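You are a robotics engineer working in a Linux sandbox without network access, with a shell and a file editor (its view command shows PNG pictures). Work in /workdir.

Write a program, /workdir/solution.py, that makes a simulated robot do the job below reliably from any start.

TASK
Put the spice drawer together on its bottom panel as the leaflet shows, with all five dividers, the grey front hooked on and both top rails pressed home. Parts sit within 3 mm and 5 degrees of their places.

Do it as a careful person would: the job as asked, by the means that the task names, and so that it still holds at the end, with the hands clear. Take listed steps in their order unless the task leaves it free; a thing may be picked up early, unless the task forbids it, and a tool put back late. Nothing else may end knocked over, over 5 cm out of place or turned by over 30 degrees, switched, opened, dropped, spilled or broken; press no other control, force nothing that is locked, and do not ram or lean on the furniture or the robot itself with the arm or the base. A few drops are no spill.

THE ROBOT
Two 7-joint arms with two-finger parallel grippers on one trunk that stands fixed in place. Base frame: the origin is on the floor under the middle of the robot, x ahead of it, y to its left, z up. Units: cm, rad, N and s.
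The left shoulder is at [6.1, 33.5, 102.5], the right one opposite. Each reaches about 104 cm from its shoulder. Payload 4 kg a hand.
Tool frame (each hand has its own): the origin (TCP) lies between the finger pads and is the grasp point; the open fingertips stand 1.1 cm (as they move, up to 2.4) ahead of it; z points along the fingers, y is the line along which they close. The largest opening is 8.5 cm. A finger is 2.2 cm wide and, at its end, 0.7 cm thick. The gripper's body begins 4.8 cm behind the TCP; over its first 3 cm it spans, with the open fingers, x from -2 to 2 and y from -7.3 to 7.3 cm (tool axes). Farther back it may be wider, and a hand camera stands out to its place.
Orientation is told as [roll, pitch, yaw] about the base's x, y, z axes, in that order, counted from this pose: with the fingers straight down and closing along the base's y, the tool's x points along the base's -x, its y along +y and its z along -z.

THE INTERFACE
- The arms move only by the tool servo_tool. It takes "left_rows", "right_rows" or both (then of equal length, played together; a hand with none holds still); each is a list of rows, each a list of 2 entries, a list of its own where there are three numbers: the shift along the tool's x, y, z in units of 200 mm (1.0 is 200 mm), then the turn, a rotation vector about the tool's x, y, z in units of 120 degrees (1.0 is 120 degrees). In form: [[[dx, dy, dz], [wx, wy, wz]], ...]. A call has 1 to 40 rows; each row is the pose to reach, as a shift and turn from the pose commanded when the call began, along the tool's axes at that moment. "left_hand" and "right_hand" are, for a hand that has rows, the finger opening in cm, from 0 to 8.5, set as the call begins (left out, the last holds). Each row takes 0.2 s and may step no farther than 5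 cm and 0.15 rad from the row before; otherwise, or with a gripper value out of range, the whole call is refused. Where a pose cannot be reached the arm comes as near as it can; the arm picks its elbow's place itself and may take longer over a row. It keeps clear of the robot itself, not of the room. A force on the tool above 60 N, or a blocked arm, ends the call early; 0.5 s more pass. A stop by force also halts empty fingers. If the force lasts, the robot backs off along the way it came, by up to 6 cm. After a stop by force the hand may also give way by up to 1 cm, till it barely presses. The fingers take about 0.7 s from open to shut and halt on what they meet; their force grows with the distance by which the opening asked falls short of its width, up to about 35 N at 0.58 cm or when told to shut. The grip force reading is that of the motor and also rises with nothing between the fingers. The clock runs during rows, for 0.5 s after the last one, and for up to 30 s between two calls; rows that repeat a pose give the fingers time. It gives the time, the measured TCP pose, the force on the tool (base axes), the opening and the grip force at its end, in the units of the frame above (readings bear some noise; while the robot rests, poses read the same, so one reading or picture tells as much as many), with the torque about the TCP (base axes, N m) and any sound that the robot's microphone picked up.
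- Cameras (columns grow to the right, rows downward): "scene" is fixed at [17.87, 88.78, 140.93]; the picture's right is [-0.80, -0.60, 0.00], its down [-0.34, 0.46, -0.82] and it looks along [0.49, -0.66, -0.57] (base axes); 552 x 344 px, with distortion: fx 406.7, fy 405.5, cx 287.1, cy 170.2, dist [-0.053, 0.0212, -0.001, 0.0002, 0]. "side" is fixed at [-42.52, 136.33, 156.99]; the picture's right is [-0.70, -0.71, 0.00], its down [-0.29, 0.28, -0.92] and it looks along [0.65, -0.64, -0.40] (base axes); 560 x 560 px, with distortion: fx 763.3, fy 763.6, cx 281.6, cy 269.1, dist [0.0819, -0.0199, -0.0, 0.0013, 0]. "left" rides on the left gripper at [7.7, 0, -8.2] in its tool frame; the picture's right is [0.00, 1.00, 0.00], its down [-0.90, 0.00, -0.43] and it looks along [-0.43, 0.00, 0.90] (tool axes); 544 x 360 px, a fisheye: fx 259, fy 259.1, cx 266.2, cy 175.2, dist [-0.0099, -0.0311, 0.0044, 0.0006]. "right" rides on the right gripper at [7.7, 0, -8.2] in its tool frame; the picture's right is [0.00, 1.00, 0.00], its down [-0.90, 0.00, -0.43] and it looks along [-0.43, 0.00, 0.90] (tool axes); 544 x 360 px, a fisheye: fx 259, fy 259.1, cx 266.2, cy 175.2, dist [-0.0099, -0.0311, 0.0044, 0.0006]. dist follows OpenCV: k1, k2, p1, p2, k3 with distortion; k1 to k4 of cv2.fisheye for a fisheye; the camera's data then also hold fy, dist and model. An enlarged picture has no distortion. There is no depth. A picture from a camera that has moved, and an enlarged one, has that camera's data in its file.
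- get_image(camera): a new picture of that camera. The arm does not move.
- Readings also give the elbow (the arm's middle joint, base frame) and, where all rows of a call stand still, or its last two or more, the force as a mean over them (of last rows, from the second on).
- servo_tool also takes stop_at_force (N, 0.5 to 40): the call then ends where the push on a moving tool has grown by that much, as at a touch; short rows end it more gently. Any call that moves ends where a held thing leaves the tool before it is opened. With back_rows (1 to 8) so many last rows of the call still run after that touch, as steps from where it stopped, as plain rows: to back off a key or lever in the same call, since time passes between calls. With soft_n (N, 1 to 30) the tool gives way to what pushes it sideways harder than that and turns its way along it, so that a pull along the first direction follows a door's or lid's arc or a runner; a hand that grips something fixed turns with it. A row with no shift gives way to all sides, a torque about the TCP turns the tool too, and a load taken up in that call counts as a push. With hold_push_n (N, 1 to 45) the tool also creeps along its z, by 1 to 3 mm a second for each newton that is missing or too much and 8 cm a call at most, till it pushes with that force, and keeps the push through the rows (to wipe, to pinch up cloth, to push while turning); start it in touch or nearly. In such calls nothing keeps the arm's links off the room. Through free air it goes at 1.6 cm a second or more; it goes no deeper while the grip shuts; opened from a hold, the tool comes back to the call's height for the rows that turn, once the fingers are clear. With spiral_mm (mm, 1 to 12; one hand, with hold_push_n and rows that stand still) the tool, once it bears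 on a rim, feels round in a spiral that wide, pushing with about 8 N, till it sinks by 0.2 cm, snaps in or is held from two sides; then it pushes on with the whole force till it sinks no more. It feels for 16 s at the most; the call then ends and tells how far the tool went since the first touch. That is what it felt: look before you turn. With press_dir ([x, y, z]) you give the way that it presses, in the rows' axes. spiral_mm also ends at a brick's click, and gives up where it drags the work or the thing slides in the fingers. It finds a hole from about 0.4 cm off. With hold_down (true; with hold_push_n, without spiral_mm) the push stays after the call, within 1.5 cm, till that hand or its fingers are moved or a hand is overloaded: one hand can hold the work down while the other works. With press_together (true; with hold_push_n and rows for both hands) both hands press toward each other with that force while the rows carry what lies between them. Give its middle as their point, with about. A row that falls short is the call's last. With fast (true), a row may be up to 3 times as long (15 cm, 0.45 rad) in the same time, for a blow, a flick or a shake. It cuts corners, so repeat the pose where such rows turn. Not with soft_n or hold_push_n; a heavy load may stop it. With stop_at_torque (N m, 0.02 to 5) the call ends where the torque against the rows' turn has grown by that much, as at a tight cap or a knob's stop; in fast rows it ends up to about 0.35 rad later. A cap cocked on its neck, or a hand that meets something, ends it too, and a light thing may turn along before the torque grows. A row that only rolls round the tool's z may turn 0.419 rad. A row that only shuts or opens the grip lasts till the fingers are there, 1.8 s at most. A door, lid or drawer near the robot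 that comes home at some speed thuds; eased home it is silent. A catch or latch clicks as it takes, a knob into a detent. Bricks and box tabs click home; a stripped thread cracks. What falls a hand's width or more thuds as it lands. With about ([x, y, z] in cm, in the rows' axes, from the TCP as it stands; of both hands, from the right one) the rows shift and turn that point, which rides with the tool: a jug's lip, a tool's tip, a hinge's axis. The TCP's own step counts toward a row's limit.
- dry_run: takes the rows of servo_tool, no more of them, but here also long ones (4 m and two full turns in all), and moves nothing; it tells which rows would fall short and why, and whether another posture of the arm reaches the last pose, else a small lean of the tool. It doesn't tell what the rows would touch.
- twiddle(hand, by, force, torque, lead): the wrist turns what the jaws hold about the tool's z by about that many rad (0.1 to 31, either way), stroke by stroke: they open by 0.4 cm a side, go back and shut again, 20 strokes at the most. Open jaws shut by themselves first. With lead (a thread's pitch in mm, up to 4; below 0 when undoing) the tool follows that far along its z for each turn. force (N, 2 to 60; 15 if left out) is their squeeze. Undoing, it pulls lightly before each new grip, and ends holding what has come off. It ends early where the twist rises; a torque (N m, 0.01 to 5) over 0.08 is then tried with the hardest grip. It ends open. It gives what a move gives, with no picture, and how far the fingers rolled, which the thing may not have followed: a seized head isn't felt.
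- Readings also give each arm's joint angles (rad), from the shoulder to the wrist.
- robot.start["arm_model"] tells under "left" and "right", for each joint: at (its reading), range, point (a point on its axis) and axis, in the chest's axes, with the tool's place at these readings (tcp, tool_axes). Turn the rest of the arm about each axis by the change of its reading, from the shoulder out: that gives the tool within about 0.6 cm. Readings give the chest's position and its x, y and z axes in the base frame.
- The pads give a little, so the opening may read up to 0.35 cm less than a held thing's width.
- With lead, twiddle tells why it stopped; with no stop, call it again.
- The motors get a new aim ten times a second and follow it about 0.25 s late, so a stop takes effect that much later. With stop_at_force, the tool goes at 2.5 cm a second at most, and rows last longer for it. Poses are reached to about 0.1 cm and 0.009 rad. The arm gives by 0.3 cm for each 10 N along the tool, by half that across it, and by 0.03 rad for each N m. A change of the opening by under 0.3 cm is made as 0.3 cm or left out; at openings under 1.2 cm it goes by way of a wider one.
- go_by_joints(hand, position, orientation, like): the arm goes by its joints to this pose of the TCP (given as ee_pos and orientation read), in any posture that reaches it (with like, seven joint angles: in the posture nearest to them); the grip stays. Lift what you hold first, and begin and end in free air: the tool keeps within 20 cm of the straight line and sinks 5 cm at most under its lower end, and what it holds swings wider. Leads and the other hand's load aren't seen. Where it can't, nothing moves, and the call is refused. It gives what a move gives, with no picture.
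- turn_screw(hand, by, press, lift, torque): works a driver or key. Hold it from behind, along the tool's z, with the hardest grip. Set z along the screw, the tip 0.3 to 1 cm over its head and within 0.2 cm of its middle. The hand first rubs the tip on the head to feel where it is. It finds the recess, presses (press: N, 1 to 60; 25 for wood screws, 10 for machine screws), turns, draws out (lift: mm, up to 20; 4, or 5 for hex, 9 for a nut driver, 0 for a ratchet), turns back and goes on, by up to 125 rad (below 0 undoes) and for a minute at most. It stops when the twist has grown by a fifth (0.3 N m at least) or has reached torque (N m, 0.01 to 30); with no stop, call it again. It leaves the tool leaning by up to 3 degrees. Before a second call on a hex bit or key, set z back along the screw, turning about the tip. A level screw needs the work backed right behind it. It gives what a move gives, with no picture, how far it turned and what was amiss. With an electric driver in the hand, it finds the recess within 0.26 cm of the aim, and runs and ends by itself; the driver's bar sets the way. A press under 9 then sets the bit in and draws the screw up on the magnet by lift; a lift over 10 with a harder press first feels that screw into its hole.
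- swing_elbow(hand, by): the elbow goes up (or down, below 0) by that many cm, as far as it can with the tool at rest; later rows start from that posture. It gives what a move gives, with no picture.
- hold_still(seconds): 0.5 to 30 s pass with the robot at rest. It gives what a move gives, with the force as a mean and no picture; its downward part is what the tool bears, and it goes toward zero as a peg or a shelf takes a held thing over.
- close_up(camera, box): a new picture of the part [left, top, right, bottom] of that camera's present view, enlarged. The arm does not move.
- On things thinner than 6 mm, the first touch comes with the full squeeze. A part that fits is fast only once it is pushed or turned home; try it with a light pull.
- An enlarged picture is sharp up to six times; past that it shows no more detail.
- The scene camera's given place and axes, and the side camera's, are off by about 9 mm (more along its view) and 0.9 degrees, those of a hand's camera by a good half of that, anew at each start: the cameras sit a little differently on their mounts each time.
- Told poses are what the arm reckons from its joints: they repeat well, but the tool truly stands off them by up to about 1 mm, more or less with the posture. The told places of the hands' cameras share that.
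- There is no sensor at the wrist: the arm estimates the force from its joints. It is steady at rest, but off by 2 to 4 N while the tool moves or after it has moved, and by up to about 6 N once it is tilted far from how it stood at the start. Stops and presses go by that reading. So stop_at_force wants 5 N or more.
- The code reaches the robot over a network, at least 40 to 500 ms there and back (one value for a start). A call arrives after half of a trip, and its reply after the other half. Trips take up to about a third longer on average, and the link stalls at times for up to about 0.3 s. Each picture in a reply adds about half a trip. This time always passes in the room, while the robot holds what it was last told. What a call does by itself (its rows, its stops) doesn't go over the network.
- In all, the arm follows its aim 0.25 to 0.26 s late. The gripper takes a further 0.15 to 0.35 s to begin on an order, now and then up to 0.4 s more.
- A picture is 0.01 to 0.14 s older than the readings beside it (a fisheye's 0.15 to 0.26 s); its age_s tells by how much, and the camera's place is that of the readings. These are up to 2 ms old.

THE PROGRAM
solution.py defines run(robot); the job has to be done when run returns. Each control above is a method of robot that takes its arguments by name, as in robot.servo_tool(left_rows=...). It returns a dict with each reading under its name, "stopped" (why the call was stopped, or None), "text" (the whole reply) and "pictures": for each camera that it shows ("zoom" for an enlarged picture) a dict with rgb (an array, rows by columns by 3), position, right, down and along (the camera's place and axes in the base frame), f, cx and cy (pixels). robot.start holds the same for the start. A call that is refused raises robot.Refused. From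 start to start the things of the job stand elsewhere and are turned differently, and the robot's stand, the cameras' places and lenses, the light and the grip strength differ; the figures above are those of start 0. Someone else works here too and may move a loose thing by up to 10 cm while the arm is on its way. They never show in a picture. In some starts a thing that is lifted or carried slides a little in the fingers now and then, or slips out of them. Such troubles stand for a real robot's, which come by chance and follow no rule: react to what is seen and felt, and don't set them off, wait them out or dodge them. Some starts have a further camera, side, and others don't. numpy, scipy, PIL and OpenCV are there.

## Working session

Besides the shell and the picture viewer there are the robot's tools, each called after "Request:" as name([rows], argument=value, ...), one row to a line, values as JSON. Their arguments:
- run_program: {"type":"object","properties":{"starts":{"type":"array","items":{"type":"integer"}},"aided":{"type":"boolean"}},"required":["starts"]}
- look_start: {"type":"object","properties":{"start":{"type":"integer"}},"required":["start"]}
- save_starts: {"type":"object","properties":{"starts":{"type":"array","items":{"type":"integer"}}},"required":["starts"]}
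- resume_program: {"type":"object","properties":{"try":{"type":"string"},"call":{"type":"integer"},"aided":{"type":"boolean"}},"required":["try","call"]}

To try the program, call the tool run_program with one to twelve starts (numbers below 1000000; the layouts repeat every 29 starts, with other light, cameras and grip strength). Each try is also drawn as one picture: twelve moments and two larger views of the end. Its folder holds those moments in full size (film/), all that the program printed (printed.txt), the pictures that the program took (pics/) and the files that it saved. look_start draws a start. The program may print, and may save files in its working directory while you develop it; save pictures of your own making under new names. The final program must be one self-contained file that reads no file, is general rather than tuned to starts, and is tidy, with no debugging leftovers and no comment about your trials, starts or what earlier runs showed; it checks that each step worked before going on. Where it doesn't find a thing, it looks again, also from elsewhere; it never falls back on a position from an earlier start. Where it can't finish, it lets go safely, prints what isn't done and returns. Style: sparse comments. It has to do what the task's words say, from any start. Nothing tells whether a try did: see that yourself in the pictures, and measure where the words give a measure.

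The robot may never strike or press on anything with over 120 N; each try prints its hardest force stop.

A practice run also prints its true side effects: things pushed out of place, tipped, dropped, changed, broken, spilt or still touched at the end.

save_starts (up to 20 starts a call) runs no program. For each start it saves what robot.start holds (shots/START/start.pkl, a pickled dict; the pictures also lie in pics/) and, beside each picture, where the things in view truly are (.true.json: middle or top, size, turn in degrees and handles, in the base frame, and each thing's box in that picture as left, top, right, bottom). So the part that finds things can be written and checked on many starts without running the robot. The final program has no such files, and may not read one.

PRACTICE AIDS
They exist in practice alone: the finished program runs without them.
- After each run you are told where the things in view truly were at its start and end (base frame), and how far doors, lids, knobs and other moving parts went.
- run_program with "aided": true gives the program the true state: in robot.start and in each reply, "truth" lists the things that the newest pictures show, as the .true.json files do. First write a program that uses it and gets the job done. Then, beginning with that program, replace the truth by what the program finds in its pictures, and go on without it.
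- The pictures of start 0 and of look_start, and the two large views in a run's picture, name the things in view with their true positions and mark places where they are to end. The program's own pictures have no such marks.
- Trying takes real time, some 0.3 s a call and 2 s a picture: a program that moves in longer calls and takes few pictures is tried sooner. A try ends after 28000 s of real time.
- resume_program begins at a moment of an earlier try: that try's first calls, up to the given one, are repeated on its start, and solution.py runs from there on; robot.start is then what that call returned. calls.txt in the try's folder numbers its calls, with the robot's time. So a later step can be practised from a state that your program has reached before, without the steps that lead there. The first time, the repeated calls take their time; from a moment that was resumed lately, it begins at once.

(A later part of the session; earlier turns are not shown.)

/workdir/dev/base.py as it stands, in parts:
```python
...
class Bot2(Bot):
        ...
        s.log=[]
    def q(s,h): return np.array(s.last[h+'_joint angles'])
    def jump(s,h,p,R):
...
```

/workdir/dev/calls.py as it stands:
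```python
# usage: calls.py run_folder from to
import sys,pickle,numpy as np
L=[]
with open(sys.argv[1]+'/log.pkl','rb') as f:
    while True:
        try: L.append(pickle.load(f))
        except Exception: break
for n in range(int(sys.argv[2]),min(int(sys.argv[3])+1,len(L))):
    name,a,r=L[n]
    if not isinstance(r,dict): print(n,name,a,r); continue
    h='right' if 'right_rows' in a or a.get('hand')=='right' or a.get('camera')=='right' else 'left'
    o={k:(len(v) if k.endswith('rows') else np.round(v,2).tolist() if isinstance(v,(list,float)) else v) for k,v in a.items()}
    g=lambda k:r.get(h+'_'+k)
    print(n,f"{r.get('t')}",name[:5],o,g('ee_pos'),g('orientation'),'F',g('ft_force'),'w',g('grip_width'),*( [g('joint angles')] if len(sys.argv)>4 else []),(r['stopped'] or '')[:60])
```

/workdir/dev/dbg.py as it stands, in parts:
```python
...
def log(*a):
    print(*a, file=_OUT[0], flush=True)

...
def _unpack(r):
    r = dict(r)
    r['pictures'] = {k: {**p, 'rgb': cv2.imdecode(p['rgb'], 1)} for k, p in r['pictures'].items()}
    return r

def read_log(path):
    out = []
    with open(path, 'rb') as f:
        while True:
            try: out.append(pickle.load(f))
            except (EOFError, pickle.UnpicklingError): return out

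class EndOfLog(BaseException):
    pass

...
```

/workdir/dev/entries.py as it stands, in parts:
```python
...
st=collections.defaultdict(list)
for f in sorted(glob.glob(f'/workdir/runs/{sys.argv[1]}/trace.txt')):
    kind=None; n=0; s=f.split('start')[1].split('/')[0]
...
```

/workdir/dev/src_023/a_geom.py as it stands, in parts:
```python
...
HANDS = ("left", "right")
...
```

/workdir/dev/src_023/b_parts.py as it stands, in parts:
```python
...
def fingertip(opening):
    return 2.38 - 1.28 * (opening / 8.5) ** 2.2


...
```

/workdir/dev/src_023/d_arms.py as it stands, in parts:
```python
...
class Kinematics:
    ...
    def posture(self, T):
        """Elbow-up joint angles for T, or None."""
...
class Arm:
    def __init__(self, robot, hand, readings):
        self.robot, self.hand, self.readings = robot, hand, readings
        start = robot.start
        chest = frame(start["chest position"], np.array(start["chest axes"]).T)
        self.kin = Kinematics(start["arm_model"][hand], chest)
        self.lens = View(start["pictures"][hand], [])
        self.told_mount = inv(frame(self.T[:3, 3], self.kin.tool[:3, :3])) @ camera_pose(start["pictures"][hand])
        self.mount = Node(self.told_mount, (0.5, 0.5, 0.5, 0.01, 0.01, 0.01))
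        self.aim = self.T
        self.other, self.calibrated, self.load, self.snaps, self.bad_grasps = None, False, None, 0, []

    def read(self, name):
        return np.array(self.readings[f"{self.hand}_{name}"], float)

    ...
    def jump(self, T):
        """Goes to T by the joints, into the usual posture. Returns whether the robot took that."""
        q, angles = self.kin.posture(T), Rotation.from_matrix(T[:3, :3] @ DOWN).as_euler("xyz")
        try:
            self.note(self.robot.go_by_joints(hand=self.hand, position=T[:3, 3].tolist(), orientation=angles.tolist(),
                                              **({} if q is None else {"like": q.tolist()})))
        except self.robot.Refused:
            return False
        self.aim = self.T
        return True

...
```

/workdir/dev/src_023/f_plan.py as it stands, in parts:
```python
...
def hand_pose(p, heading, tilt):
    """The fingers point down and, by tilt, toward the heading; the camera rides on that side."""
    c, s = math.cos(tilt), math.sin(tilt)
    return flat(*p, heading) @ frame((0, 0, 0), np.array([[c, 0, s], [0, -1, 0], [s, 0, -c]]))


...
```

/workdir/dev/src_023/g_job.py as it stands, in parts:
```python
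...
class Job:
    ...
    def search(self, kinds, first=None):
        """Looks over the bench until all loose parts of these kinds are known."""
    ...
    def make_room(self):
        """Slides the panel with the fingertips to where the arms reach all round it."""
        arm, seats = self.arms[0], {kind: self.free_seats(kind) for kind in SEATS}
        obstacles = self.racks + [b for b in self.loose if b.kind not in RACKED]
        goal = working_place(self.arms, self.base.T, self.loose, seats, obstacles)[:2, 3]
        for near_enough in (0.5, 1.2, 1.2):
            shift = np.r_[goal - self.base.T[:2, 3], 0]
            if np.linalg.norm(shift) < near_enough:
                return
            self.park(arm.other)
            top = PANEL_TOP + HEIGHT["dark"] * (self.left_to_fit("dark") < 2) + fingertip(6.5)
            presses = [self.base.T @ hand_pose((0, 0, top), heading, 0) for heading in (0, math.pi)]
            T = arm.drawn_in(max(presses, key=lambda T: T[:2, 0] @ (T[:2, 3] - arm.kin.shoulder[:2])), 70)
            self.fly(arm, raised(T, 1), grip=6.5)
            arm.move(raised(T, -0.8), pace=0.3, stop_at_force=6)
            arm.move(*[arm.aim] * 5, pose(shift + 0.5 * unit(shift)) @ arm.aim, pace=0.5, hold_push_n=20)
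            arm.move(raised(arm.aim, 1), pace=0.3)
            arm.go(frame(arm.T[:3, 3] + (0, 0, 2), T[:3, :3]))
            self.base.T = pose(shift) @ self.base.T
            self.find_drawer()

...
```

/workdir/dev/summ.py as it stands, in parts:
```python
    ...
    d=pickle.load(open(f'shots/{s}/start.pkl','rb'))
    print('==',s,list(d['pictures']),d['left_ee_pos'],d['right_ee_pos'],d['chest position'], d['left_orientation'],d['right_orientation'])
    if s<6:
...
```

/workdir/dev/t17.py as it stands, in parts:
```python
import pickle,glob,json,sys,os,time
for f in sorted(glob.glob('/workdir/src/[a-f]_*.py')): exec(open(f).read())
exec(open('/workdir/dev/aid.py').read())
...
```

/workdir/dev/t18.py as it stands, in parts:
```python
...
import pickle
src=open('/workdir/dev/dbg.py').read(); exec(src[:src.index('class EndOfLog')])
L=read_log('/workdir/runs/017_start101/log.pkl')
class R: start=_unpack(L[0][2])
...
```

```bash
cd /workdir && cat > dev/t19.py <<'EOF'
import glob,sys
for f in sorted(glob.glob('/workdir/src/[a-f]_*.py')): exec(open(f).read())
import pickle
src=open('/workdir/dev/dbg.py').read(); exec(src[:src.index('class EndOfLog')])
for d in sorted(glob.glob(f'/workdir/runs/{sys.argv[1]}')):
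    L=read_log(d+'/log.pkl'); out=[]; jumps=collections.Counter()
    state={'left':'', 'right':''}
    for n,(name,args,r) in enumerate(L):
        if name=='go_by_joints': out.append(f"{n}:{'J' if isinstance(r,dict) else 'X'}{args['hand'][0]}")
        if isinstance(r,dict) and 'left_joint angles' in r:
            for h in HANDS:
                q=r[h+'_joint angles']; s=('S' if q[1]<0 else 's' if abs(q[2])>2 else '')+('W' if abs(q[4])>2 else '')
                if s!=state[h] and s: out.append(f"{n}:{h[0]}{s}")
                state[h]=s
    print(d[-3:],' '.join(out)[:330])
class R: start=_unpack(L[0][2])
for h in HANDS:
    a=Arm(R,h,dict(R.start)); sg=np.sign(a.kin.shoulder[1])
    for x,z,t in ((40,32,.3),(46,32,.3),(50,32,.3),(46,32,0),(50,30,0)):
        print(h,x,z,t,a.kin.posture(hand_pose((x,45*sg,74+z),0,t)))
print(a.kin.limits.T)
EOF
python3 dev/t19.py '023_*'
```

```text
101 2:rS 28:ls 38:rS 39:lS 50:Xl 65:Jl 103:rS 132:rS 164:rS 207:lS 239:rS 242:Jl 253:Jr 277:rS 316:rS 351:lS 366:Jl 402:rS 407:lW 453:rS 478:lW 515:Jl 515:lS 559:rS 563:lS
106 2:rS 38:lS 49:rS 84:rS 87:Jl 122:rS 153:rS 184:rS 228:rS 262:rS 300:rS 343:rS 396:rS 437:rS 478:lS 511:rS 516:lS
112 2:rS 28:ls 38:rsW 39:lS 49:Xl 58:Jl 87:Jr 108:rS 123:rS 153:rS 197:rS 212:rS 349:rS 381:rS 399:rS 455:ls 602:rS 606:lS
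114 2:rS 28:lS 39:rS 42:Jl 80:rS 117:rS 151:rS 185:rS 218:rS 247:lS 278:rS 281:Jl 314:Jr 352:rS 400:rS 449:lS 496:rS 499:lS
117 2:rS 29:ls 37:rW 39:rS 41:lS 69:rS 72:Jl 104:rS 143:rS 174:rS 208:rS 239:rS 276:rS 312:lS 345:lS 466:lS 504:rS 508:ls
118 2:rS 14:lW 17:Jl 28:lS 37:rsW 48:Jr 69:rS 112:rS 148:rS 193:rS 234:rS 266:rS 301:rS 330:lS 335:rW 367:Jl 444:ls 447:rW 459:lS 491:Jl 507:rW 514:Jr 555:rS 560:lS
119 1:rS 38:lS 48:rS 85:Jr 85:rS 116:rS 146:rS 176:rS 210:rS 246:rS 281:rS 320:rS 352:rS 393:rS 408:Jr 434:lS 448:Jl 471:rS 473:lW 478:Jl 478:lS
120 1:rS 22:lS 31:rS 35:lW 40:lW 61:rS 71:lW 99:rS 103:Jl 144:rS 174:lS 220:rS 268:rS 300:rS 335:lS 369:Jl 401:ls 404:rS 451:lS 487:rS 492:lS
121 2:rS 20:lS 29:rsW 33:lW 40:Jr 73:rS 77:Jl 109:rS 139:rS 175:lS 189:Jl 214:Jl 259:rS 293:rS 325:lS 357:rS 367:lW 369:Jr 393:rS 395:Jl 398:lS 456:Jl 480:rS 485:lS
122 2:rS 28:ls 38:rsW 39:lS 49:Xl 58:Jl 72:Jr 91:rS 125:rS 154:rS 190:rS 224:lS 258:rS 292:lS 370:rS 412:ls 415:Jr 429:lS 462:Jl 497:rS 501:lS
123 1:rS 29:lS 39:rS 52:Xl 74:Jl 112:rS 141:rS 174:rS 207:rS 241:rS 278:rS 311:rS 332:rS 378:lS 498:lS 532:rS 536:lS
124 2:rS 21:lS 30:rsW 33:lW 43:Jr 68:rS 74:Jl 118:rS 150:rS 190:lS 202:Jl 226:Jl 278:rS 281:Jl 321:rS 358:rS 394:rS 433:rS 438:lS 480:Jl 493:Jl 521:rS 525:lS
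left 40 32 0.3 [-0.46  -0.061 -0.003  1.919 -0.154  1.018  0.52 ]
left 46 32 0.3 [-0.378  0.07  -0.001  1.787 -0.128  1.008  0.429]
left 50 32 0.3 [-0.337  0.157 -0.001  1.687 -0.115  1.017  0.383]
left 46 32 0 [-0.296  0.262 -0.     1.505  0.     1.374  0.295]
left 50 30 0 [-0.27   0.362 -0.     1.429  0.     1.351  0.27 ]
right 40 32 0.3 [-0.458 -0.061 -0.003  1.918 -0.153  1.018  0.518]
right 46 32 0.3 [-0.376  0.07  -0.001  1.787 -0.128  1.008  0.428]
right 50 32 0.3 [-0.336  0.157 -0.001  1.686 -0.114  1.017  0.381]
right 46 32 0 [-0.294  0.263 -0.     1.505  0.     1.374  0.294]
right 50 30 0 [-0.269  0.363 -0.     1.428  0.     1.351  0.269]
[[-3.054 -2.199 -3.054  0.035 -3.054 -2.042 -3.054]
 [ 3.054  2.199  3.054  2.531  3.054  2.042  3.054]]
```

```bash
cd /workdir && grep -v "cand\|locate\|view_of\|settle" runs/023_start112/trace.txt | awk '/^\[60 t/,/^\[2[6-9][0-9] t/' | cut -c1-210 | head -90
```

```text
[60 t=129] fit_next(side) ...
  [60-60] plan(side) -> left side@[67.95 40.01 74.97]/-177.7 -> [65.08 20.78 75.31]/-176.6 cost 0.6 G [1.  0.  5.6] tilt 0.85 
  [63-63] confirm(side@[67.95 40.01 74.97]/-177.7, view) -> True side@[68.05 40.02 74.91]/-177.5 1.00 true side[68.0, 40.1, 78.0]/-88/t0/z[74.8, 81.2]
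  [69-69] measure_hold(left, (view)) -> True [0.98] [67.97 39.89 77.52] true side[68.0, 40.0, 80.6]/-87/t0/z[77.4, 83.8]
  [63-69] take(left, side@[68.05 40.02 74.91]/-177.5, [0.98 0.   5.6 ]/180.0) -> None F [-2.1 -2.  -0.2] M [ 0.46 -0.05  0.25] w 1.29
    !! call 70 servo_tool: stopped in row 12 (left hand): the held thing left the tool; the commanded pose is now the measured one []
  [70-73] recover(left, side@[67.97 39.89 77.52]/-177.3, [  0.   -11.35   1.2 ]/0.0) -> True 
  [73-75] check(left, side@[67.97 39.89 77.52]/-177.3, [  0.   -11.35   1.2 ]/0.0, False) -> True [ 0.3 -0.   0.   0.   0.   0.4] true side[65.1, 20.8, 78.4]/-87/t0/z[75.2, 81.6] panel[65.8, 9.5, 75.2]/-87/t0/z
[75 t=150] fit_next(side) ...
  [75-75] plan(side) -> left side@[68.33 31.3  74.91]/2.3 -> [66.4  -1.95 75.36]/3.4 cost 0.1 G [-0.8  0.   5.6] tilt 0.70 
  [77-77] confirm(side@[68.33 31.3  74.91]/2.3, view) -> True side@[68.18 31.26 74.96]/2.4 0.97 true side[68.4, 31.4, 78.0]/92/t0/z[74.8, 81.2]
  [83-83] measure_hold(left, (view)) -> True [1.0] [68.36 31.2  77.49] true side[68.4, 31.3, 80.5]/93/t1/z[77.3, 83.7]
  [77-83] take(left, side@[68.18 31.26 74.96]/2.4, [-0.84  0.    5.6 ]/0.0) -> None F [-1.  -0.8  0.4] M [0.32 0.09 0.07] w 1.33
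  [90-90] measure_hold(left, (view,view)) -> True [0.99, 0.98] [66.41 -1.95 78.56] true side[66.5, -1.9, 81.6]/94/t0/z[78.3, 84.8]
  [88-90] sight(left) -> True hold [ 0.2 -0.   0.2  0.2  1.5  0.3] base [-0.2 -0.1 -0.3  0.5]
  [94-94] measure_hold(left, (view,view,view)) -> True [0.96, 0.96, 0.99] [66.34 -2.   76.76] true side[66.4, -1.9, 79.8]/94/t0/z[76.6, 83.0]
  [91-94] sight(left) -> True hold [-0.1 -0.1  0.1  0.4  0.4 -1. ] base [ 0.4  0.2 -0.2 -1. ]
  [100-100] measure_hold(left, (view,view)) -> True [0.98, 0.96] [66.4  -2.02 75.77] true side[66.4, -1.9, 78.9]/93/t0/z[75.7, 82.1]
  [98-100] sight(left) -> True hold [ 0.4 -0.  -0.7  0.6  1.  -0.8] base [-0.2 -0.6 -0.  -0.1]
  [90-100] enter(left, [ 0.   11.35  1.2 ]/180.0) -> None miss [ 0.4 -1.   4.9  0.9 -0.1  0.5] F [-1.4 -0.9 -0.1] M [ 0.45 -0.01  0.07] w 1.29
  [100-101] sink(left, [66.39 -1.91 75.3 ]/3.3, g) -> True miss [ 0.6 -1.   0.1 -0.6 -2.1  1.3] F [-1.5 -0.4  3.6] M [ 0.37 -0.15  0.17] w 1.29
  [101-102] push(left, 8) -> None F [-2.4  0.   7.1] M [0.36 0.24 0.23] w 1.29
  [105-107] check(left, side@[66.4  -2.02 75.77]/3.4, [ 0.   11.35  1.2 ]/180.0, False) -> True [ 0.2 -0.   0.   0.   0.   0.3] true side[66.5, -1.9, 78.4]/93/t0/z[75.2, 81.6] panel[65.8, 9.4, 75.2]/-87/t0/z[74
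[107 t=200] fit_next(end) ...
  [107-107] plan(end) -> left end@[68.51 26.97 74.93]/-177.7 -> [76.65 10.12 75.23]/93.4 cost 1.4 G [0.8 0.  5.6] tilt 0.70 
  [111-111] confirm(end@[68.51 26.97 74.93]/-177.7, view) -> True end@[68.53 26.95 74.83]/-177.6 0.99 true end[68.5, 27.0, 77.6]/-88/t0/z[74.8, 80.4]
  [117-117] measure_hold(left, (view)) -> True [0.99] [68.41 26.86 77.43] true end[68.5, 26.9, 80.1]/-88/t0/z[77.3, 82.9]
  [111-117] take(left, end@[68.53 26.95 74.83]/-177.6, [0.84 0.   5.6 ]/180.0) -> None F [ 0.2 -1.5 -1. ] M [0.47 0.06 0.12] w 1.21
  [121-121] measure_hold(left, (view,view)) -> True [0.88, 0.93] [76.72  9.89 81.96] true end[76.7, 10.1, 84.6]/-177/t2/z[81.5, 87.7]
  [119-121] sight(left) -> True hold [-1.8 -0.3 -7.4 -0.3 23.  -2.3] base [ 0.1  1.4  0.8 -2.2]
[121 t=223] put_back(left) ...
  [125-125] measure_hold(left, (view)) -> True [0.92] [68.43 26.84 77.85] true end[68.4, 26.9, 80.5]/-88/t0/z[77.7, 83.4]
  [129-130] sink(left, [68.48 26.83 74.83]/-177.6, glance) -> True miss [-0.8 -0.   1.  -0.7  2.5  0.6] F [-1.8  0.4  4.1] M [0.26 0.33 0.1 ] w 1.21
  [121-133] recover(left, end@[76.72  9.89 81.96]/93.4, [-10.9  -0.    1.2]/-90.0) -> False 
[133 t=246] fit_next(end) ...
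  [133-133] plan(end) -> left end@[68.48 26.83 74.83]/-177.6 -> [76.65  9.95 75.3 ]/93.3 cost 1.5 G [0.8 0.  5.6] tilt 0.70 
  [135-135] confirm(end@[68.48 26.83 74.83]/-177.6, view) -> True end@[68.45 26.8  74.9 ]/-177.5 1.00 true end[68.5, 26.9, 77.6]/-88/t0/z[74.8, 80.4]
  [141-141] measure_hold(left, (view)) -> True [0.99] [68.42 26.67 77.44] true end[68.5, 26.7, 80.1]/-87/t0/z[77.3, 82.9]
  [135-141] take(left, end@[68.45 26.8  74.9 ]/-177.5, [0.84 0.   5.6 ]/180.0) -> None F [ 0.7 -1.1 -2. ] M [0.36 0.09 0.15] w 1.21
  [147-147] measure_hold(left, (view,view)) -> True [0.95, 0.91] [76.61 10.06 82.93] true end[76.6, 10.1, 85.6]/-177/t0/z[82.8, 88.4]
  [145-147] sight(left) -> True hold [-0.4 -0.2  0.3 -0.3 -3.6 -1.4] base [ 0.2 -0.3  0.2  0.3]
  [151-151] measure_hold(left, (view,view,view)) -> True [0.95, 0.93, 0.97] [76.65  9.89 80.56] true end[76.7, 10.0, 83.3]/-177/t1/z[80.2, 86.3]
  [148-151] sight(left) -> True hold [-0.9 -0.  -6.5 -0.7 11.6 -2.4] base [ 0.2 -0.1 -0.6  0.8]
  [147-151] enter(left, [-10.9   0.    1.2]/-90.0) RAISED Slipped: the end slid in the fingers
[151 t=268] put_back(left) ...
  [155-155] measure_hold(left, (view)) -> True [1.0] [68.38 26.69 77.92] true end[68.4, 26.8, 80.6]/-87/t0/z[77.8, 83.4]
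  [160-161] sink(left, [68.44 26.73 74.91]/-177.4, glance) -> True miss [-0.6  0.3  0.4 -2.5  2.9 -0.8] F [-1.5 -0.9  4.3] M [ 0.53 -0.02  0.22] w 1.21
  [151-164] recover(left, end@[76.65  9.89 80.56]/93.2, [-10.9   0.    1.2]/-90.0) -> False 
[164 t=293] fit_next(end) ...
  [164-164] plan(end) -> left end@[68.44 26.73 74.91]/-177.4 -> [76.6  10.01 75.27]/93.4 cost 1.4 G [0.8 0.  5.6] tilt 0.70 
  [166-166] confirm(end@[68.44 26.73 74.91]/-177.4, view) -> True end@[68.45 26.65 74.87]/-177.5 1.00 true end[68.5, 26.7, 77.6]/-87/t0/z[74.8, 80.4]
  [172-172] measure_hold(left, (view)) -> True [0.98] [68.38 26.55 77.47] true end[68.4, 26.6, 80.2]/-87/t0/z[77.4, 83.0]
  [166-172] take(left, end@[68.45 26.65 74.87]/-177.5, [0.84 0.   5.6 ]/180.0) -> None F [ 0.1 -1.  -1.5] M [ 0.42 -0.01  0.05] w 1.21
  [176-176] measure_hold(left, (view,view)) -> True [0.84, 0.92] [76.57  9.98 82.85] true end[76.6, 10.1, 85.5]/-177/t0/z[82.7, 88.3]
  [174-176] sight(left) -> True hold [-0.8 -0.2  1.  -0.4 -4.8 -1. ] base [-0.3  0.1  0.6 -0.8]
  [180-180] measure_hold(left, (view,view,view)) -> True [0.81, 0.95, 0.92] [76.65 10.03 81.05] true end[76.7, 10.1, 83.8]/-177/t0/z[81.0, 86.6]
  [177-180] sight(left) -> True hold [-1.  -0.1  0.4 -0.8 -5.5 -1.6] base [ 0.1 -0.7 -0.3 -2.7]
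  [189-189] measure_hold(left, (view,view)) -> True [0.92, 0.95] [76.65 10.11 80.27] true end[76.7, 10.2, 82.9]/-177/t0/z[80.0, 85.8]
  [187-189] sight(left) -> True hold [-0.5 -0.3  0.9 -1.2 -3.5 -1.2] base [0.1 0.8 0.3 4.3]
  [176-189] enter(left, [-10.9   0.    1.2]/-90.0) -> None miss [ 0.6 -0.3 49.7 -2.3  6.2 -2.2] F [-0.4  0.5  0.3] M [0.27 0.01 0.15] w 1.21
  [189-190] sink(left, [76.61 10.   75.33]/93.4, g) -> True miss [ 1.  -1.   0.3 -3.8  0.2 -2.6] F [-0.1  0.1  3.7] M [0.38 0.3  0.14] w 1.21
  [190-191] push(left, 8) -> None F [-0.2 -0.4  6.9] M [0.46 0.31 0.15] w 1.21
  [194-196] check(left, end@[76.65 10.11 80.27]/93.3, [-10.9   0.    1.2]/-90.0, False) -> True [ 0.3 -0.3  0.   0.   0.  -1.4] true end[76.7, 10.2, 78.0]/-177/t0/z[75.2, 80.8] panel[65.8, 9.5, 75.2]/-87/t0/z[7
[196 t=343] fit_next(end) ...
  [196-196] plan(end) -> left end@[68.14 35.66 74.95]/2.3 -> [54.77  8.78 75.28]/-86.8 cost 0.0 G [-0.7  0.   5.6] tilt 0.55 
  [200-200] confirm(end@[68.14 35.66 74.95]/2.3, view) -> True end@[68.14 35.49 74.88]/2.5 1.00 true end[68.2, 35.4, 77.6]/92/t0/z[74.8, 80.4]
  [206-206] measure_hold(left, (view)) -> True [1.0] [68.18 35.48 77.47] true end[68.2, 35.6, 80.1]/92/t0/z[77.3, 82.9]
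  [200-206] take(left, end@[68.14 35.49 74.88]/2.5, [-0.68  0.    5.6 ]/0.0) -> None F [-0.7 -1.7 -2. ] M [ 0.48 -0.06  0.03] w 1.21
  [210-210] measure_hold(left, (view,view)) -> True [0.99, 0.99] [54.87  8.68 82.12] true end[54.9, 8.8, 84.8]/4/t1/z[81.8, 87.7]
  [208-210] sight(left) -> True hold [  0.7   0.2  -7.2   0.3 -11.3  -1.2] base [-0.8 -0.2  0.1  4. ]
[210 t=371] put_back(left) ...
  [214-214] measure_hold(left, (view)) -> True [1.0] [68.1  35.45 77.83] true end[68.1, 35.5, 80.5]/93/t0/z[77.7, 83.4]
  [221-222] sink(left, [68.14 35.44 74.89]/2.5, glance) -> True miss [ 0.3 -0.1  0.7 -3.4 -2.7  0.7] F [-0.5 -1.9  0.7] M [0.54 0.03 0.18] w 1.21
  [210-225] recover(left, end@[54.87  8.68 82.12]/-86.5, [10.9  0.   1.2]/90.0) -> False 
[225 t=397] fit_next(end) ...
  [225-225] plan(end) -> left end@[68.14 35.44 74.89]/2.5 -> [54.86  8.75 75.29]/-86.6 cost 0.0 G [-0.7  0.   5.6] tilt 0.55 
  [227-227] confirm(end@[68.14 35.44 74.89]/2.5, view) -> True end@[68.13 35.45 74.89]/2.5 1.00 true end[68.1, 35.5, 77.6]/93/t0/z[74.8, 80.4]
  [233-233] measure_hold(left, (view)) -> True [1.0] [68.19 35.41 77.5 ] true end[68.2, 35.5, 80.2]/93/t0/z[77.4, 83.0]
  [227-233] take(left, end@[68.13 35.45 74.89]/2.5, [-0.68  0.    5.6 ]/0.0) -> None F [-0.3 -1.2 -0.2] M [0.39 0.   0.15] w 1.21
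  [238-238] measure_hold(left, (view,view)) -> True [1.0, 0.99] [54.84  8.74 82.89] true end[54.9, 8.8, 85.5]/4/t0/z[82.7, 88.3]
  [236-238] sight(left) -> True hold [0.1 0.1 0.8 0.4 3.2 1. ] base [-0.1 -0.2  0.2  0.6]
  [242-242] measure_hold(left, (view,view,view)) -> True [0.99, 0.99, 0.94] [54.81  8.85 81.16] true end[54.9, 8.9, 83.8]/3/t0/z[81.0, 86.6]
  [239-242] sight(left) -> True hold [-0.1  0.   0.8  0.8  1.5 -0.4] base [ 0.3 -0.6  0.2  0.2]
  [246-246] measure_hold(left, (view,view)) -> True [0.98, 0.96] [54.8   8.8  80.28] true end[54.9, 8.9, 82.9]/3/t0/z[80.1, 85.7]
  [244-246] sight(left) -> True hold [ 0.3  0.1  0.6  1.1  2.8 -0.1] base [-0.3  0.6 -0.1 -0.3]
  [238-246] enter(left, [10.9  0.   1.2]/90.0) -> None miss [-0.2 -0.1 49.5 -1.   1.1  2.3] F [-0.8  1.4  0.1] M [ 0.14 -0.13  0.1 ] w 1.21
  [246-247] sink(left, [54.86  8.77 75.33]/-86.5, g) -> True miss [ 0.5 -0.5  0.5  0.7 -0.9 -1.3] F [-0.4 -1.1  4.3] M [0.2  0.02 0.07] w 1.21
  [247-248] push(left, 8) -> None F [-0.1  0.2  6.3] M [ 0.17 -0.02 -0.02] w 1.21
  [251-253] check(left, end@[54.8   8.8  80.28]/-86.5, [10.9  0.   1.2]/90.0, False) -> True [-0.1 -0.1  0.   0.   0.   1.2] true end[54.9, 8.8, 78.0]/3/t0/z[75.2, 80.8] panel[65.8, 9.5, 75.2]/-87/t0/z[74.0, 76
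[253 t=440] fit_next(dark) ...
```

```bash
cd /workdir && cat dev/slips.py | head -30; for s in 101 119; do grep -B2 -A8 "left the tool" runs/023_start$s/trace.txt | grep -v "cand\|locate\|settle" | cut -c1-210; echo; done
```

```text
import pickle,glob,sys,numpy as np
for f in sorted(sum((glob.glob(f'/workdir/runs/{a}_start*/log.pkl') for a in sys.argv[1:]),[])):
    L=[]
    with open(f,'rb') as h:
        while True:
            try: n,a,r=pickle.load(h)
            except Exception: break
            if isinstance(r,dict): r.pop('pictures',None)
            L.append((n,a,r))
    for i,(n,a,r) in enumerate(L):
        if isinstance(r,dict) and r['stopped'] and 'left the tool' in r['stopped']:
            h='right' if 'right_rows' in a or a.get('hand')=='right' else 'left'
            if r[h+'_grip_width']>0.3: continue
            j=max(k for k in range(i) if L[k][1].get(h+'_hand')==0)
            g=L[j][2]
            print(f.split('/')[-2],i,'held',g[h+'_grip_width'],'moved',np.round(np.array(r[h+'_ee_pos'])-g[h+'_ee_pos'],1),r['stopped'][:18],[l for l in r['text'].splitlines() if l.startswith('heard')])
  [456-456] plan(rail) -> left rail@[ 62.12 -24.33  74.06]/178.4 -> [64.19 26.29 80.85]/-178.1 cost 0.2 G [0.8 0.  2.7] tilt 0.70 
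  [459-459] confirm(rail@[ 62.12 -24.33  74.06]/178.4, view) -> True rail@[ 62.03 -24.37  74.05]/178.7 1.00 true rail[62.1, -24.2, 74.6]/-92/t0/z[74.0, 75.3]
    !! call 464 servo_tool: stopped in row 4 (left hand): the held thing left the tool; the commanded pose is now the measured one []
  [459-464] take(left, rail@[ 62.03 -24.37  74.05]/178.7, [0.84 0.   2.71]/180.0) RAISED Slipped: the rail slipped out of the left hand
  [464-467] recover(left, rail@[ 62.04 -24.56  74.05]/179.0, [-0.   11.35  6.8 ]/180.0) -> False 
[467 t=873] fit_next(rail) ...
  [467-467] plan(rail) -> left rail@[ 62.04 -24.56  74.05]/179.0 -> [64.19 26.29 80.85]/-178.1 cost 0.2 G [0.8 0.  2.7] tilt 0.70 
  [471-471] confirm(rail@[ 62.04 -24.56  74.05]/179.0, view) -> True rail@[ 62.19 -24.58  74.05]/178.9 1.00 true rail[62.2, -24.4, 74.6]/-92/t0/z[74.0, 75.3]
  [477-477] measure_hold(left, (view)) -> True [0.98] [ 62.07 -24.63  76.58] true rail[62.1, -24.5, 77.2]/-91/t0/z[76.5, 77.8]
  [471-477] take(left, rail@[ 62.19 -24.58  74.05]/178.9, [0.84 0.   2.71]/180.0) -> None F [ 0.6  0.7 -2.4] M [-0.26  0.08  0.07] w 1.29

  [280-280] plan(light) -> left light@[72.11  7.7  74.8 ]/174.8 -> [63.75 27.95 75.19]/177.2 cost 0.0 G [0.7 0.  5. ] tilt 0.55 
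  [284-284] confirm(light@[72.11  7.7  74.8 ]/174.8, view) -> True light@[72.1   7.96 74.79]/174.4 1.00 true light[72.2, 8.0, 77.3]/-95/t0/z[74.8, 79.8]
    !! call 289 servo_tool: stopped in row 4 (left hand): the held thing left the tool; the commanded pose is now the measured one []
  [284-289] take(left, light@[72.1   7.96 74.79]/174.4, [0.68 0.   5.  ]/180.0) RAISED Slipped: the light slipped out of the left hand
  [289-292] recover(left, light@[72.02  7.96 74.79]/174.1, [0.  0.  1.2]/90.0) -> False 
[292 t=576] fit_next(light) ...
  [292-292] plan(light) -> left light@[70.8  -7.   74.79]/174.8 -> [63.75 27.95 75.19]/177.2 cost 0.0 G [0.7 0.  5. ] tilt 0.55 
  [294-294] confirm(light@[70.8  -7.   74.79]/174.8, view) -> True light@[70.84 -6.73 74.79]/174.3 1.00 true light[70.9, -6.8, 77.3]/-95/t0/z[74.8, 79.8]
  [300-300] measure_hold(left, (view)) -> True [1.0] [70.77 -6.72 77.22] true light[70.9, -6.7, 79.7]/-95/t0/z[77.2, 82.2]
  [294-300] take(left, light@[70.84 -6.73 74.79]/174.3, [0.68 0.   5.  ]/180.0) -> None F [ 1.6 -1.   4.2] M [0.13 0.58 0.04] w 0.6
```

```bash
cd /workdir && grep -h -B3 -A12 "RAISED.*front is not" runs/023_start114/trace.txt | grep -v "locate\|settle" | cut -c1-200 | head -40; echo; grep -B3 -A9 "RAISED.*way to the front" runs/023_start112/trace.txt | grep -v "locate\|settle" | cut -c1-200; echo;  grep -B3 -A9 "RAISED.*did not close" runs/023_start118/trace.txt | grep -v "locate\|settle" | cut -c1-200
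```

```text
  [349-351] check(left, light@[68.98 20.91 79.82]/-88.5, [-5.4  0.   1.2]/90.0, False) -> True [-0.3  0.1  0.   0.   0.   0.9] true light[68.8, 21.0, 77.7]/-178/t0/z[75.2, 80.2] panel[63.4, 20.8, 75.2
[351 t=642] fit_next(front) ...
  [351-351] plan(front) -> left front@[92.96 59.41 73.85]/-177.3 -> [50.07 20.47 73.86]/-88.6 cost 1.4 G [1.  0.  9.5] tilt 0.85 
  [357-357] confirm(front@[92.96 59.41 73.85]/-177.3, view) RAISED Trouble: the front is not where it was
  [357-360] recover(left, front@[93.33 59.23 73.61]/-177.8, [13.45  0.    0.25]/90.0) -> False 
  [360-362] view_of((91.984,59.362)) -> view 
      cand front 0.98@93,59/-178 0.64@95,59/-178 0.58@91,59/-178 0.51@93,59/2 0.50@96,59/2 0.47@92,59/2
  found (front@[93.16 59.21 73.73]/-177.8)
[362 t=663] fit_next(front) ...
  [362-362] plan(front) -> left front@[93.16 59.21 73.73]/-177.8 -> [50.07 20.47 73.86]/-88.6 cost 2.7 G [0.8 0.  9.5] tilt 0.70 
  [364-364] confirm(front@[93.16 59.21 73.73]/-177.8, view) RAISED Trouble: the front is not where it was
  [364-367] recover(left, front@[93.39 59.32 73.61]/-177.7, [13.45  0.    0.25]/90.0) -> False 
  [367-369] view_of((92.325,59.175)) -> view 
      cand front 0.96@93,59/-178 0.66@95,59/-178 0.58@91,59/-178 0.51@93,59/2 0.48@96,59/2 0.46@92,59/2
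  found (front@[93.19 59.21 73.74]/-177.7)
[369 t=674] fit_next(front) ...
  [369-369] plan(front) -> left front@[93.19 59.21 73.74]/-177.7 -> [50.07 20.47 73.86]/-88.6 cost 3.4 G [1.  0.  9.5] tilt 0.85 
  [371-371] confirm(front@[93.19 59.21 73.74]/-177.7, view) -> True front@[93.35 59.19 73.61]/-177.8 0.79 true front[92.9, 59.1, 78.4]/-87/t0/z[74.0, 82.8]
  [377-377] measure_hold(left, (view)) -> True [0.88] [93.47 59.27 76.24] true front[93.0, 59.2, 80.9]/-87/t1/z[76.5, 85.3]
  [371-377] take(left, front@[93.35 59.19 73.61]/-177.8, [0.98 0.   9.47]/180.0) -> None F [ 1.2  1.  -4.3] M [-0.05 -0.02 -0.17] w 1.8
  [383-383] measure_hold(left, (view,view)) -> True [0.9, 0.86] [49.36 20.37 81.66] true front[49.5, 20.1, 86.3]/2/t0/z[81.8, 90.8]
  [381-383] sight(left) -> True hold [ 1.   0.1  2.3  0.3 12.9 -2.5] base [-0.8 -0.2  1.9  3.2]

[483 t=805] fit_next(front) ...
  [483-483] plan(front) -> left front@[68.8  54.17 74.16]/-25.7 -> [52.22  8.59 74.43]/-86.5 cost 0.1 G [-0.8  0.   9.5] tilt 0.70 
  [487-487] confirm(front@[68.8  54.17 74.16]/-25.7, view) -> True front@[68.75 54.2  74.18]/-25.6 0.94 true front[68.9, 54.4, 78.4]/64/t0/z[74.0, 82.8]
  [487-489] take(left, front@[68.75 54.2  74.18]/-25.6, [-0.84  0.    9.47]/0.0) RAISED Trouble: the fingers met something on their way to the front
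  [489-492] recover(left, front@[68.75 54.2  74.18]/-25.6, [13.45  0.    0.25]/90.0) -> False 
  [492-494] view_of((68.046,54.533)) -> view 
      cand front 0.96@73,50/-26 0.64@65,92/0 0.63@75,49/-26 0.61@73,50/154 0.45@75,49/154 0.43@78,48/154
  found (front@[73.1  49.95 74.2 ]/-26.4)
[494 t=828] fit_next(front) ...
  [494-494] plan(front) -> left front@[73.1  49.95 74.2 ]/-26.4 -> [52.22  8.59 74.43]/-86.5 cost 0.1 G [-0.8  0.   9.5] tilt 0.70 
  [498-498] confirm(front@[73.1  49.95 74.2 ]/-26.4, view) -> True front@[73.09 49.99 74.18]/-26.2 0.92 true front[73.2, 50.2, 78.4]/64/t0/z[74.0, 82.8]
  [504-504] measure_hold(left, (view)) -> True [0.89] [73.01 49.95 76.61] true front[73.2, 50.1, 80.8]/64/t0/z[76.4, 85.2]
  [498-504] take(left, front@[73.09 49.99 74.18]/-26.2, [-0.84  0.    9.47]/0.0) -> None F [-0.8 -0.9 -3.8] M [ 0.26 -0.02  0.22] w 1.79

[489 t=861] fit_next(rail) ...
  [489-489] plan(rail) -> right rail@[ 67.23 -34.32  74.23]/3.6 -> [67.3  -1.53 80.99]/6.1 cost 0.0 G [-0.7  0.   2.8] tilt 0.55 
  [495-495] confirm(rail@[ 67.23 -34.32  74.23]/3.6, view) -> True rail@[ 67.15 -34.33  74.19]/3.6 1.00 true rail[67.2, -34.4, 74.6]/94/t0/z[74.0, 75.3]
  [495-499] take(right, rail@[ 67.15 -34.33  74.19]/3.6, [-0.68  0.    2.79]/0.0) RAISED Trouble: the fingers did not close on the rail
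  [499-502] recover(right, rail@[ 67.15 -34.33  74.19]/3.6, [ 0.   11.35  6.8 ]/180.0) -> False 
  [502-504] view_of((66.554,-34.367)) -> view 
      cand rail 1.00@61,-30/4 0.72@56,-30/4 0.41@44,-61/81 0.38@43,-61/77 0.00@46,-61/82
  found (rail@[ 61.09 -29.9   74.19]/4.3)
[504 t=893] fit_next(rail) ...
  [504-504] plan(rail) -> right rail@[ 61.09 -29.9   74.19]/4.3 -> [67.3  -1.53 80.99]/6.1 cost 0.0 G [-0.7  0.   2.8] tilt 0.55 
  [506-506] confirm(rail@[ 61.09 -29.9   74.19]/4.3, view) -> True rail@[ 60.91 -29.83  74.19]/4.4 1.00 true rail[61.0, -29.9, 74.6]/94/t0/z[74.0, 75.3]
  [512-512] measure_hold(right, (view)) -> True [0.99] [ 60.94 -29.83  76.68] true rail[61.1, -29.9, 77.1]/94/t0/z[76.5, 77.8]
  [506-512] take(right, rail@[ 60.91 -29.83  74.19]/4.4, [-0.68  0.    2.79]/0.0) -> None F [ 0.9 -0.7 -1.7] M [ 0.12  0.   -0.24] w 1.29
```

```bash
cd /workdir && for d in runs/023_*; do echo -n "${d: -3} "; grep "calibrate(" $d/trace.txt | sed 's/.*panel@\[ *[^ ]* *[^ ]* *\([^] ]*\).*/\1/' | tr '\n' ' '; echo -n "| "; python3 - <<EOF
import re
off={'side':1.2,'end':1.2,'dark':1.2,'light':1.2,'front':.25,'rail':6.8}
print(' '.join(f"{m.group(2)[0]}{float(m.group(3).split()[2])-off[m.group(1)]-74:+.2f}" for m in (re.search(r'plan\((\w+)\) -> (\w+) .*-> \[(.*?)\]',l) for l in open('$d/trace.txt')) if m))
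EOF
done; grep "calibrate(" runs/023_start114/trace.txt | cut -c1-150
```

```text
101 74.06 74.07 | l+0.07 l+0.05 l-0.01 l+0.13 l+0.17 r+0.07 l+0.08 l+0.09 l+0.11 r+0.14 l+0.08 l+0.05 l+0.05 r+0.10
106 74.11 74.11 | l+0.11 l+0.13 l+0.17 l+0.12 l+0.10 l+0.12 l+0.07 l+0.15 l+0.06 l+0.08 l+0.11 r+0.13
112 74.12 74.17 | l+0.17 l+0.11 l+0.16 l+0.03 l+0.10 l+0.07 l+0.08 l+0.09 r+0.03 r+0.22 r+0.22 l+0.17 l+0.14 l+0.12 r+0.05 l+0.18 l+0.18 r+0.17 r+0.25
114 73.82 73.84 | l-0.16 l-0.08 l-0.15 l-0.32 l-0.38 l-0.14 r-0.10 l-0.23 l-0.33 l-0.39 l-0.39 l-0.39 l+0.01 r-0.10
117 73.92 73.94 | l-0.06 l+0.01 l+0.01 l-0.11 l-0.11 l-0.04 l-0.13 l-0.11 l-0.09 r-0.06 r-0.03 l-0.06 l-0.11 r-0.06
118 74.16 74.12 | l+0.12 l+0.13 l+0.14 l+0.15 l+0.20 l+0.18 l+0.16 l+0.15 r+0.14 l+0.11 r+0.25 r+0.19 r+0.19
119 74. 73.99 | l-0.01 l+0.08 l-0.01 l-0.03 l-0.06 l+0.03 l+0.06 l-0.01 l-0.01 l-0.01 l-0.01 l+0.00 r+0.05
120 74.12 74.12 | l+0.12 l+0.16 l+0.19 l+0.13 r+0.12 l+0.05 l+0.18 l+0.15 r+0.11 l+0.05 l+0.10 r+0.13
121 74.04 74.05 | l+0.05 l+0.06 l+0.02 l+0.03 r+0.02 r+0.04 l+0.06 l+0.07 r+0.05 l+0.03 r+0.06 r+0.04
122 73.94 73.92 | l-0.08 l-0.07 l-0.05 l-0.07 l+0.00 l-0.05 r-0.07 l-0.06 r+0.00 r-0.04 l-0.07 r-0.08 r+0.02
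123 73.98 74. | l+0.00 l+0.00 l+0.00 l-0.01 l-0.01 l-0.01 l-0.05 l-0.08 l+0.05 l+0.05 r-0.03 l-0.13 l-0.07 r+0.01
124 74.01 74.02 | l+0.02 l-0.09 l+0.11 l+0.06 r+0.03 r-0.01 l+0.07 l+0.01 l+0.01 l+0.02 r+0.15 r-0.09
  [5-13] calibrate(left) -> None [-0.297  0.04  -0.457 -0.007  0.009 -0.002] panel@[68.35 20.82 73.82]/-179.9
  [27-38] calibrate(right) -> None [-0.224 -0.252 -0.488 -0.002 -0.005 -0.008] panel@[63.27 20.8  73.84]/-178.2
```

```bash
cd /workdir && cat > /tmp/t.py <<'EOF'
import glob,sys
for f in sorted(glob.glob('/workdir/src/[a-f]_*.py')): exec(open(f).read())
import pickle
src=open('/workdir/dev/dbg.py').read(); exec(src[:src.index('class EndOfLog')])
for d in sorted(glob.glob('/workdir/runs/023_*')+glob.glob('/workdir/runs/017_*')):
    L=read_log(d+'/log.pkl')
    for n,(name,args,r) in enumerate(L[:60]):
        if args.get('stop_at_force')==6:
            print(d[-12:],n,round(r['left_ee_pos'][2]-fingertip(r['left_grip_width'])-1.2,3),r['left_grip_width'],r['left_ft_force'][2], r['left_ee_pos'][:2], L[0][2]['chest position']); break
EOF
python3 /tmp/t.py
```

```text
017_start100 21 74.086 6.57 -0.1 [72.11, 19.37] [-0.0, 0.01, 102.49]
017_start101 23 74.089 6.54 2.9 [65.95, 14.94] [-0.0, -0.02, 102.48]
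017_start102 23 74.092 6.51 0.7 [67.86, 13.27] [-0.0, -0.0, 102.5]
017_start106 21 74.072 6.51 2.6 [66.75, 23.26] [0.0, -0.0, 102.5]
017_start111 21 74.071 6.55 4.5 [73.41, 14.71] [-0.0, -0.01, 102.49]
017_start112 21 74.082 6.51 1.9 [67.66, 9.53] [0.0, -0.01, 102.48]
017_start114 21 74.307 6.53 0.7 [68.34, 20.77] [0.02, -0.01, 102.48]
017_start115 21 74.112 6.51 1.5 [68.76, 32.19] [0.01, -0.0, 102.48]
017_start116 37 74.034 6.52 1.5 [71.11, 12.58] [0.01, 0.01, 102.48]
023_start101 21 74.089 6.54 2.3 [65.92, 14.94] [-0.0, -0.02, 102.48]
023_start106 23 74.072 6.51 1.6 [66.82, 23.35] [0.0, -0.0, 102.5]
023_start112 21 74.082 6.51 0.6 [67.67, 9.55] [0.0, -0.01, 102.48]
023_start114 21 74.307 6.53 1.4 [68.37, 20.78] [0.02, -0.01, 102.48]
023_start117 22 74.002 6.51 4.0 [64.03, 19.59] [-0.01, 0.01, 102.47]
023_start119 23 73.974 6.56 4.0 [66.69, 28.97] [0.0, 0.01, 102.49]
023_start122 21 74.084 6.52 2.2 [66.53, 14.61] [-0.0, 0.0, 102.48]
023_start123 21 74.072 6.51 1.7 [63.2, 23.0] [-0.01, -0.01, 102.49]
```

```bash
cd /workdir && python3 dev/calls.py runs/023_start114 19 24 | cut -c1-260; python3 dev/calls.py runs/023_start112 19 24 | cut -c1-260; grep "measure_hold" runs/023_start114/trace.txt | awk 'NR%6==1' | cut -c1-170
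```

```text
19 None get_i {'camera': 'left'} None None F None w None 
20 55.0 servo {'left_rows': 23, 'left_hand': 6.5} [68.43, 20.85, 77.74] [0.002, 0.002, -3.138] F [1.8, -0.3, 0.3] w 6.53 
21 56.7 servo {'left_rows': 7, 'stop_at_force': 6} [68.37, 20.78, 77.17] [0.0, 0.002, -3.139] F [1.4, -1.5, 1.4] w 6.53 stopped in row 5 (left hand): the force on the tool changed 
22 60.5 servo {'left_rows': 16, 'hold_push_n': 20} [63.64, 20.84, 77.15] [0.009, 0.021, -3.138] F [7.6, 0.4, 18.9] w 6.44 
23 62.0 servo {'left_rows': 4} [63.18, 20.91, 77.2] [0.003, 0.009, -3.136] F [4.4, -0.5, 7.5] w 6.24 
24 63.5 servo {'left_rows': 1} [62.41, 20.88, 77.65] [-0.012, -0.023, 3.14] F [-0.1, -0.6, -0.5] w 6.48 
19 None get_i {'camera': 'left'} None None F None w None 
20 51.8 servo {'left_rows': 23, 'left_hand': 6.5} [67.61, 9.58, 77.95] [0.0, 0.0, -3.077] F [-1.5, 0.1, 1.0] w 6.51 
21 53.7 servo {'left_rows': 6, 'stop_at_force': 6} [67.67, 9.55, 76.95] [0.0, 0.0, -3.077] F [-2.2, 1.1, 0.6] w 6.51 stopped in row 6 (left hand): the force on the tool changed 
22 56.7 servo {'left_rows': 10, 'hold_push_n': 20} [65.8, 9.57, 76.77] [0.003, 0.014, -3.084] F [3.0, -0.2, 20.3] w 6.83 
23 58.7 servo {'left_rows': 4} [65.62, 9.61, 77.03] [0.003, 0.007, -3.08] F [-0.5, -0.5, 1.7] w 6.28 stopped in row 4 (left hand): the held thing left the tool; 
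24 59.4 servo {'left_rows': 1} [65.63, 9.57, 79.04] [0.002, 0.002, -3.08] F [-0.5, 0.3, 0.4] w 6.63 
  [50-50] measure_hold(left, (view)) -> True [0.95] [72.6  42.51 77.17] true side[72.5, 42.5, 80.5]/91/t0/z[77.3, 83.7]
  [98-98] measure_hold(left, (view,view,view)) -> True [0.94, 0.95, 1.0] [62.95 32.26 76.55] true side[62.9, 32.2, 79.9]/-88/t1/z[76.6, 83.1]
  [160-160] measure_hold(left, (view)) -> True [0.99] [72.5  46.85 77.15] true end[72.4, 46.7, 80.1]/91/t1/z[77.3, 82.9]
  [203-203] measure_hold(left, (view,view,view)) -> True [0.98, 0.88, 1.0] [63.31 24.5  81.04] true dark[63.3, 24.4, 83.7]/-88/t0/z[81.1, 86.2]
  [256-256] measure_hold(right, (view)) -> True [0.95] [ 69.81 -11.    77.26] true light[69.9, -11.0, 79.8]/-86/t0/z[77.3, 82.3]
  [298-298] measure_hold(left, (view,view,view)) -> True [0.99, 0.97, 0.89] [63.52 20.78 80.89] true light[63.5, 20.9, 83.6]/-178/t0/z[81.1, 86.1]
  [377-377] measure_hold(left, (view)) -> True [0.88] [93.47 59.27 76.24] true front[93.0, 59.2, 80.9]/-87/t1/z[76.5, 85.3]
  [421-421] measure_hold(left, (view,view,view)) -> True [0.95, 0.93, 1.0] [63.12 32.2  81.88] true rail[63.0, 32.2, 82.6]/-88/t1/z[81.9, 83.3]
```

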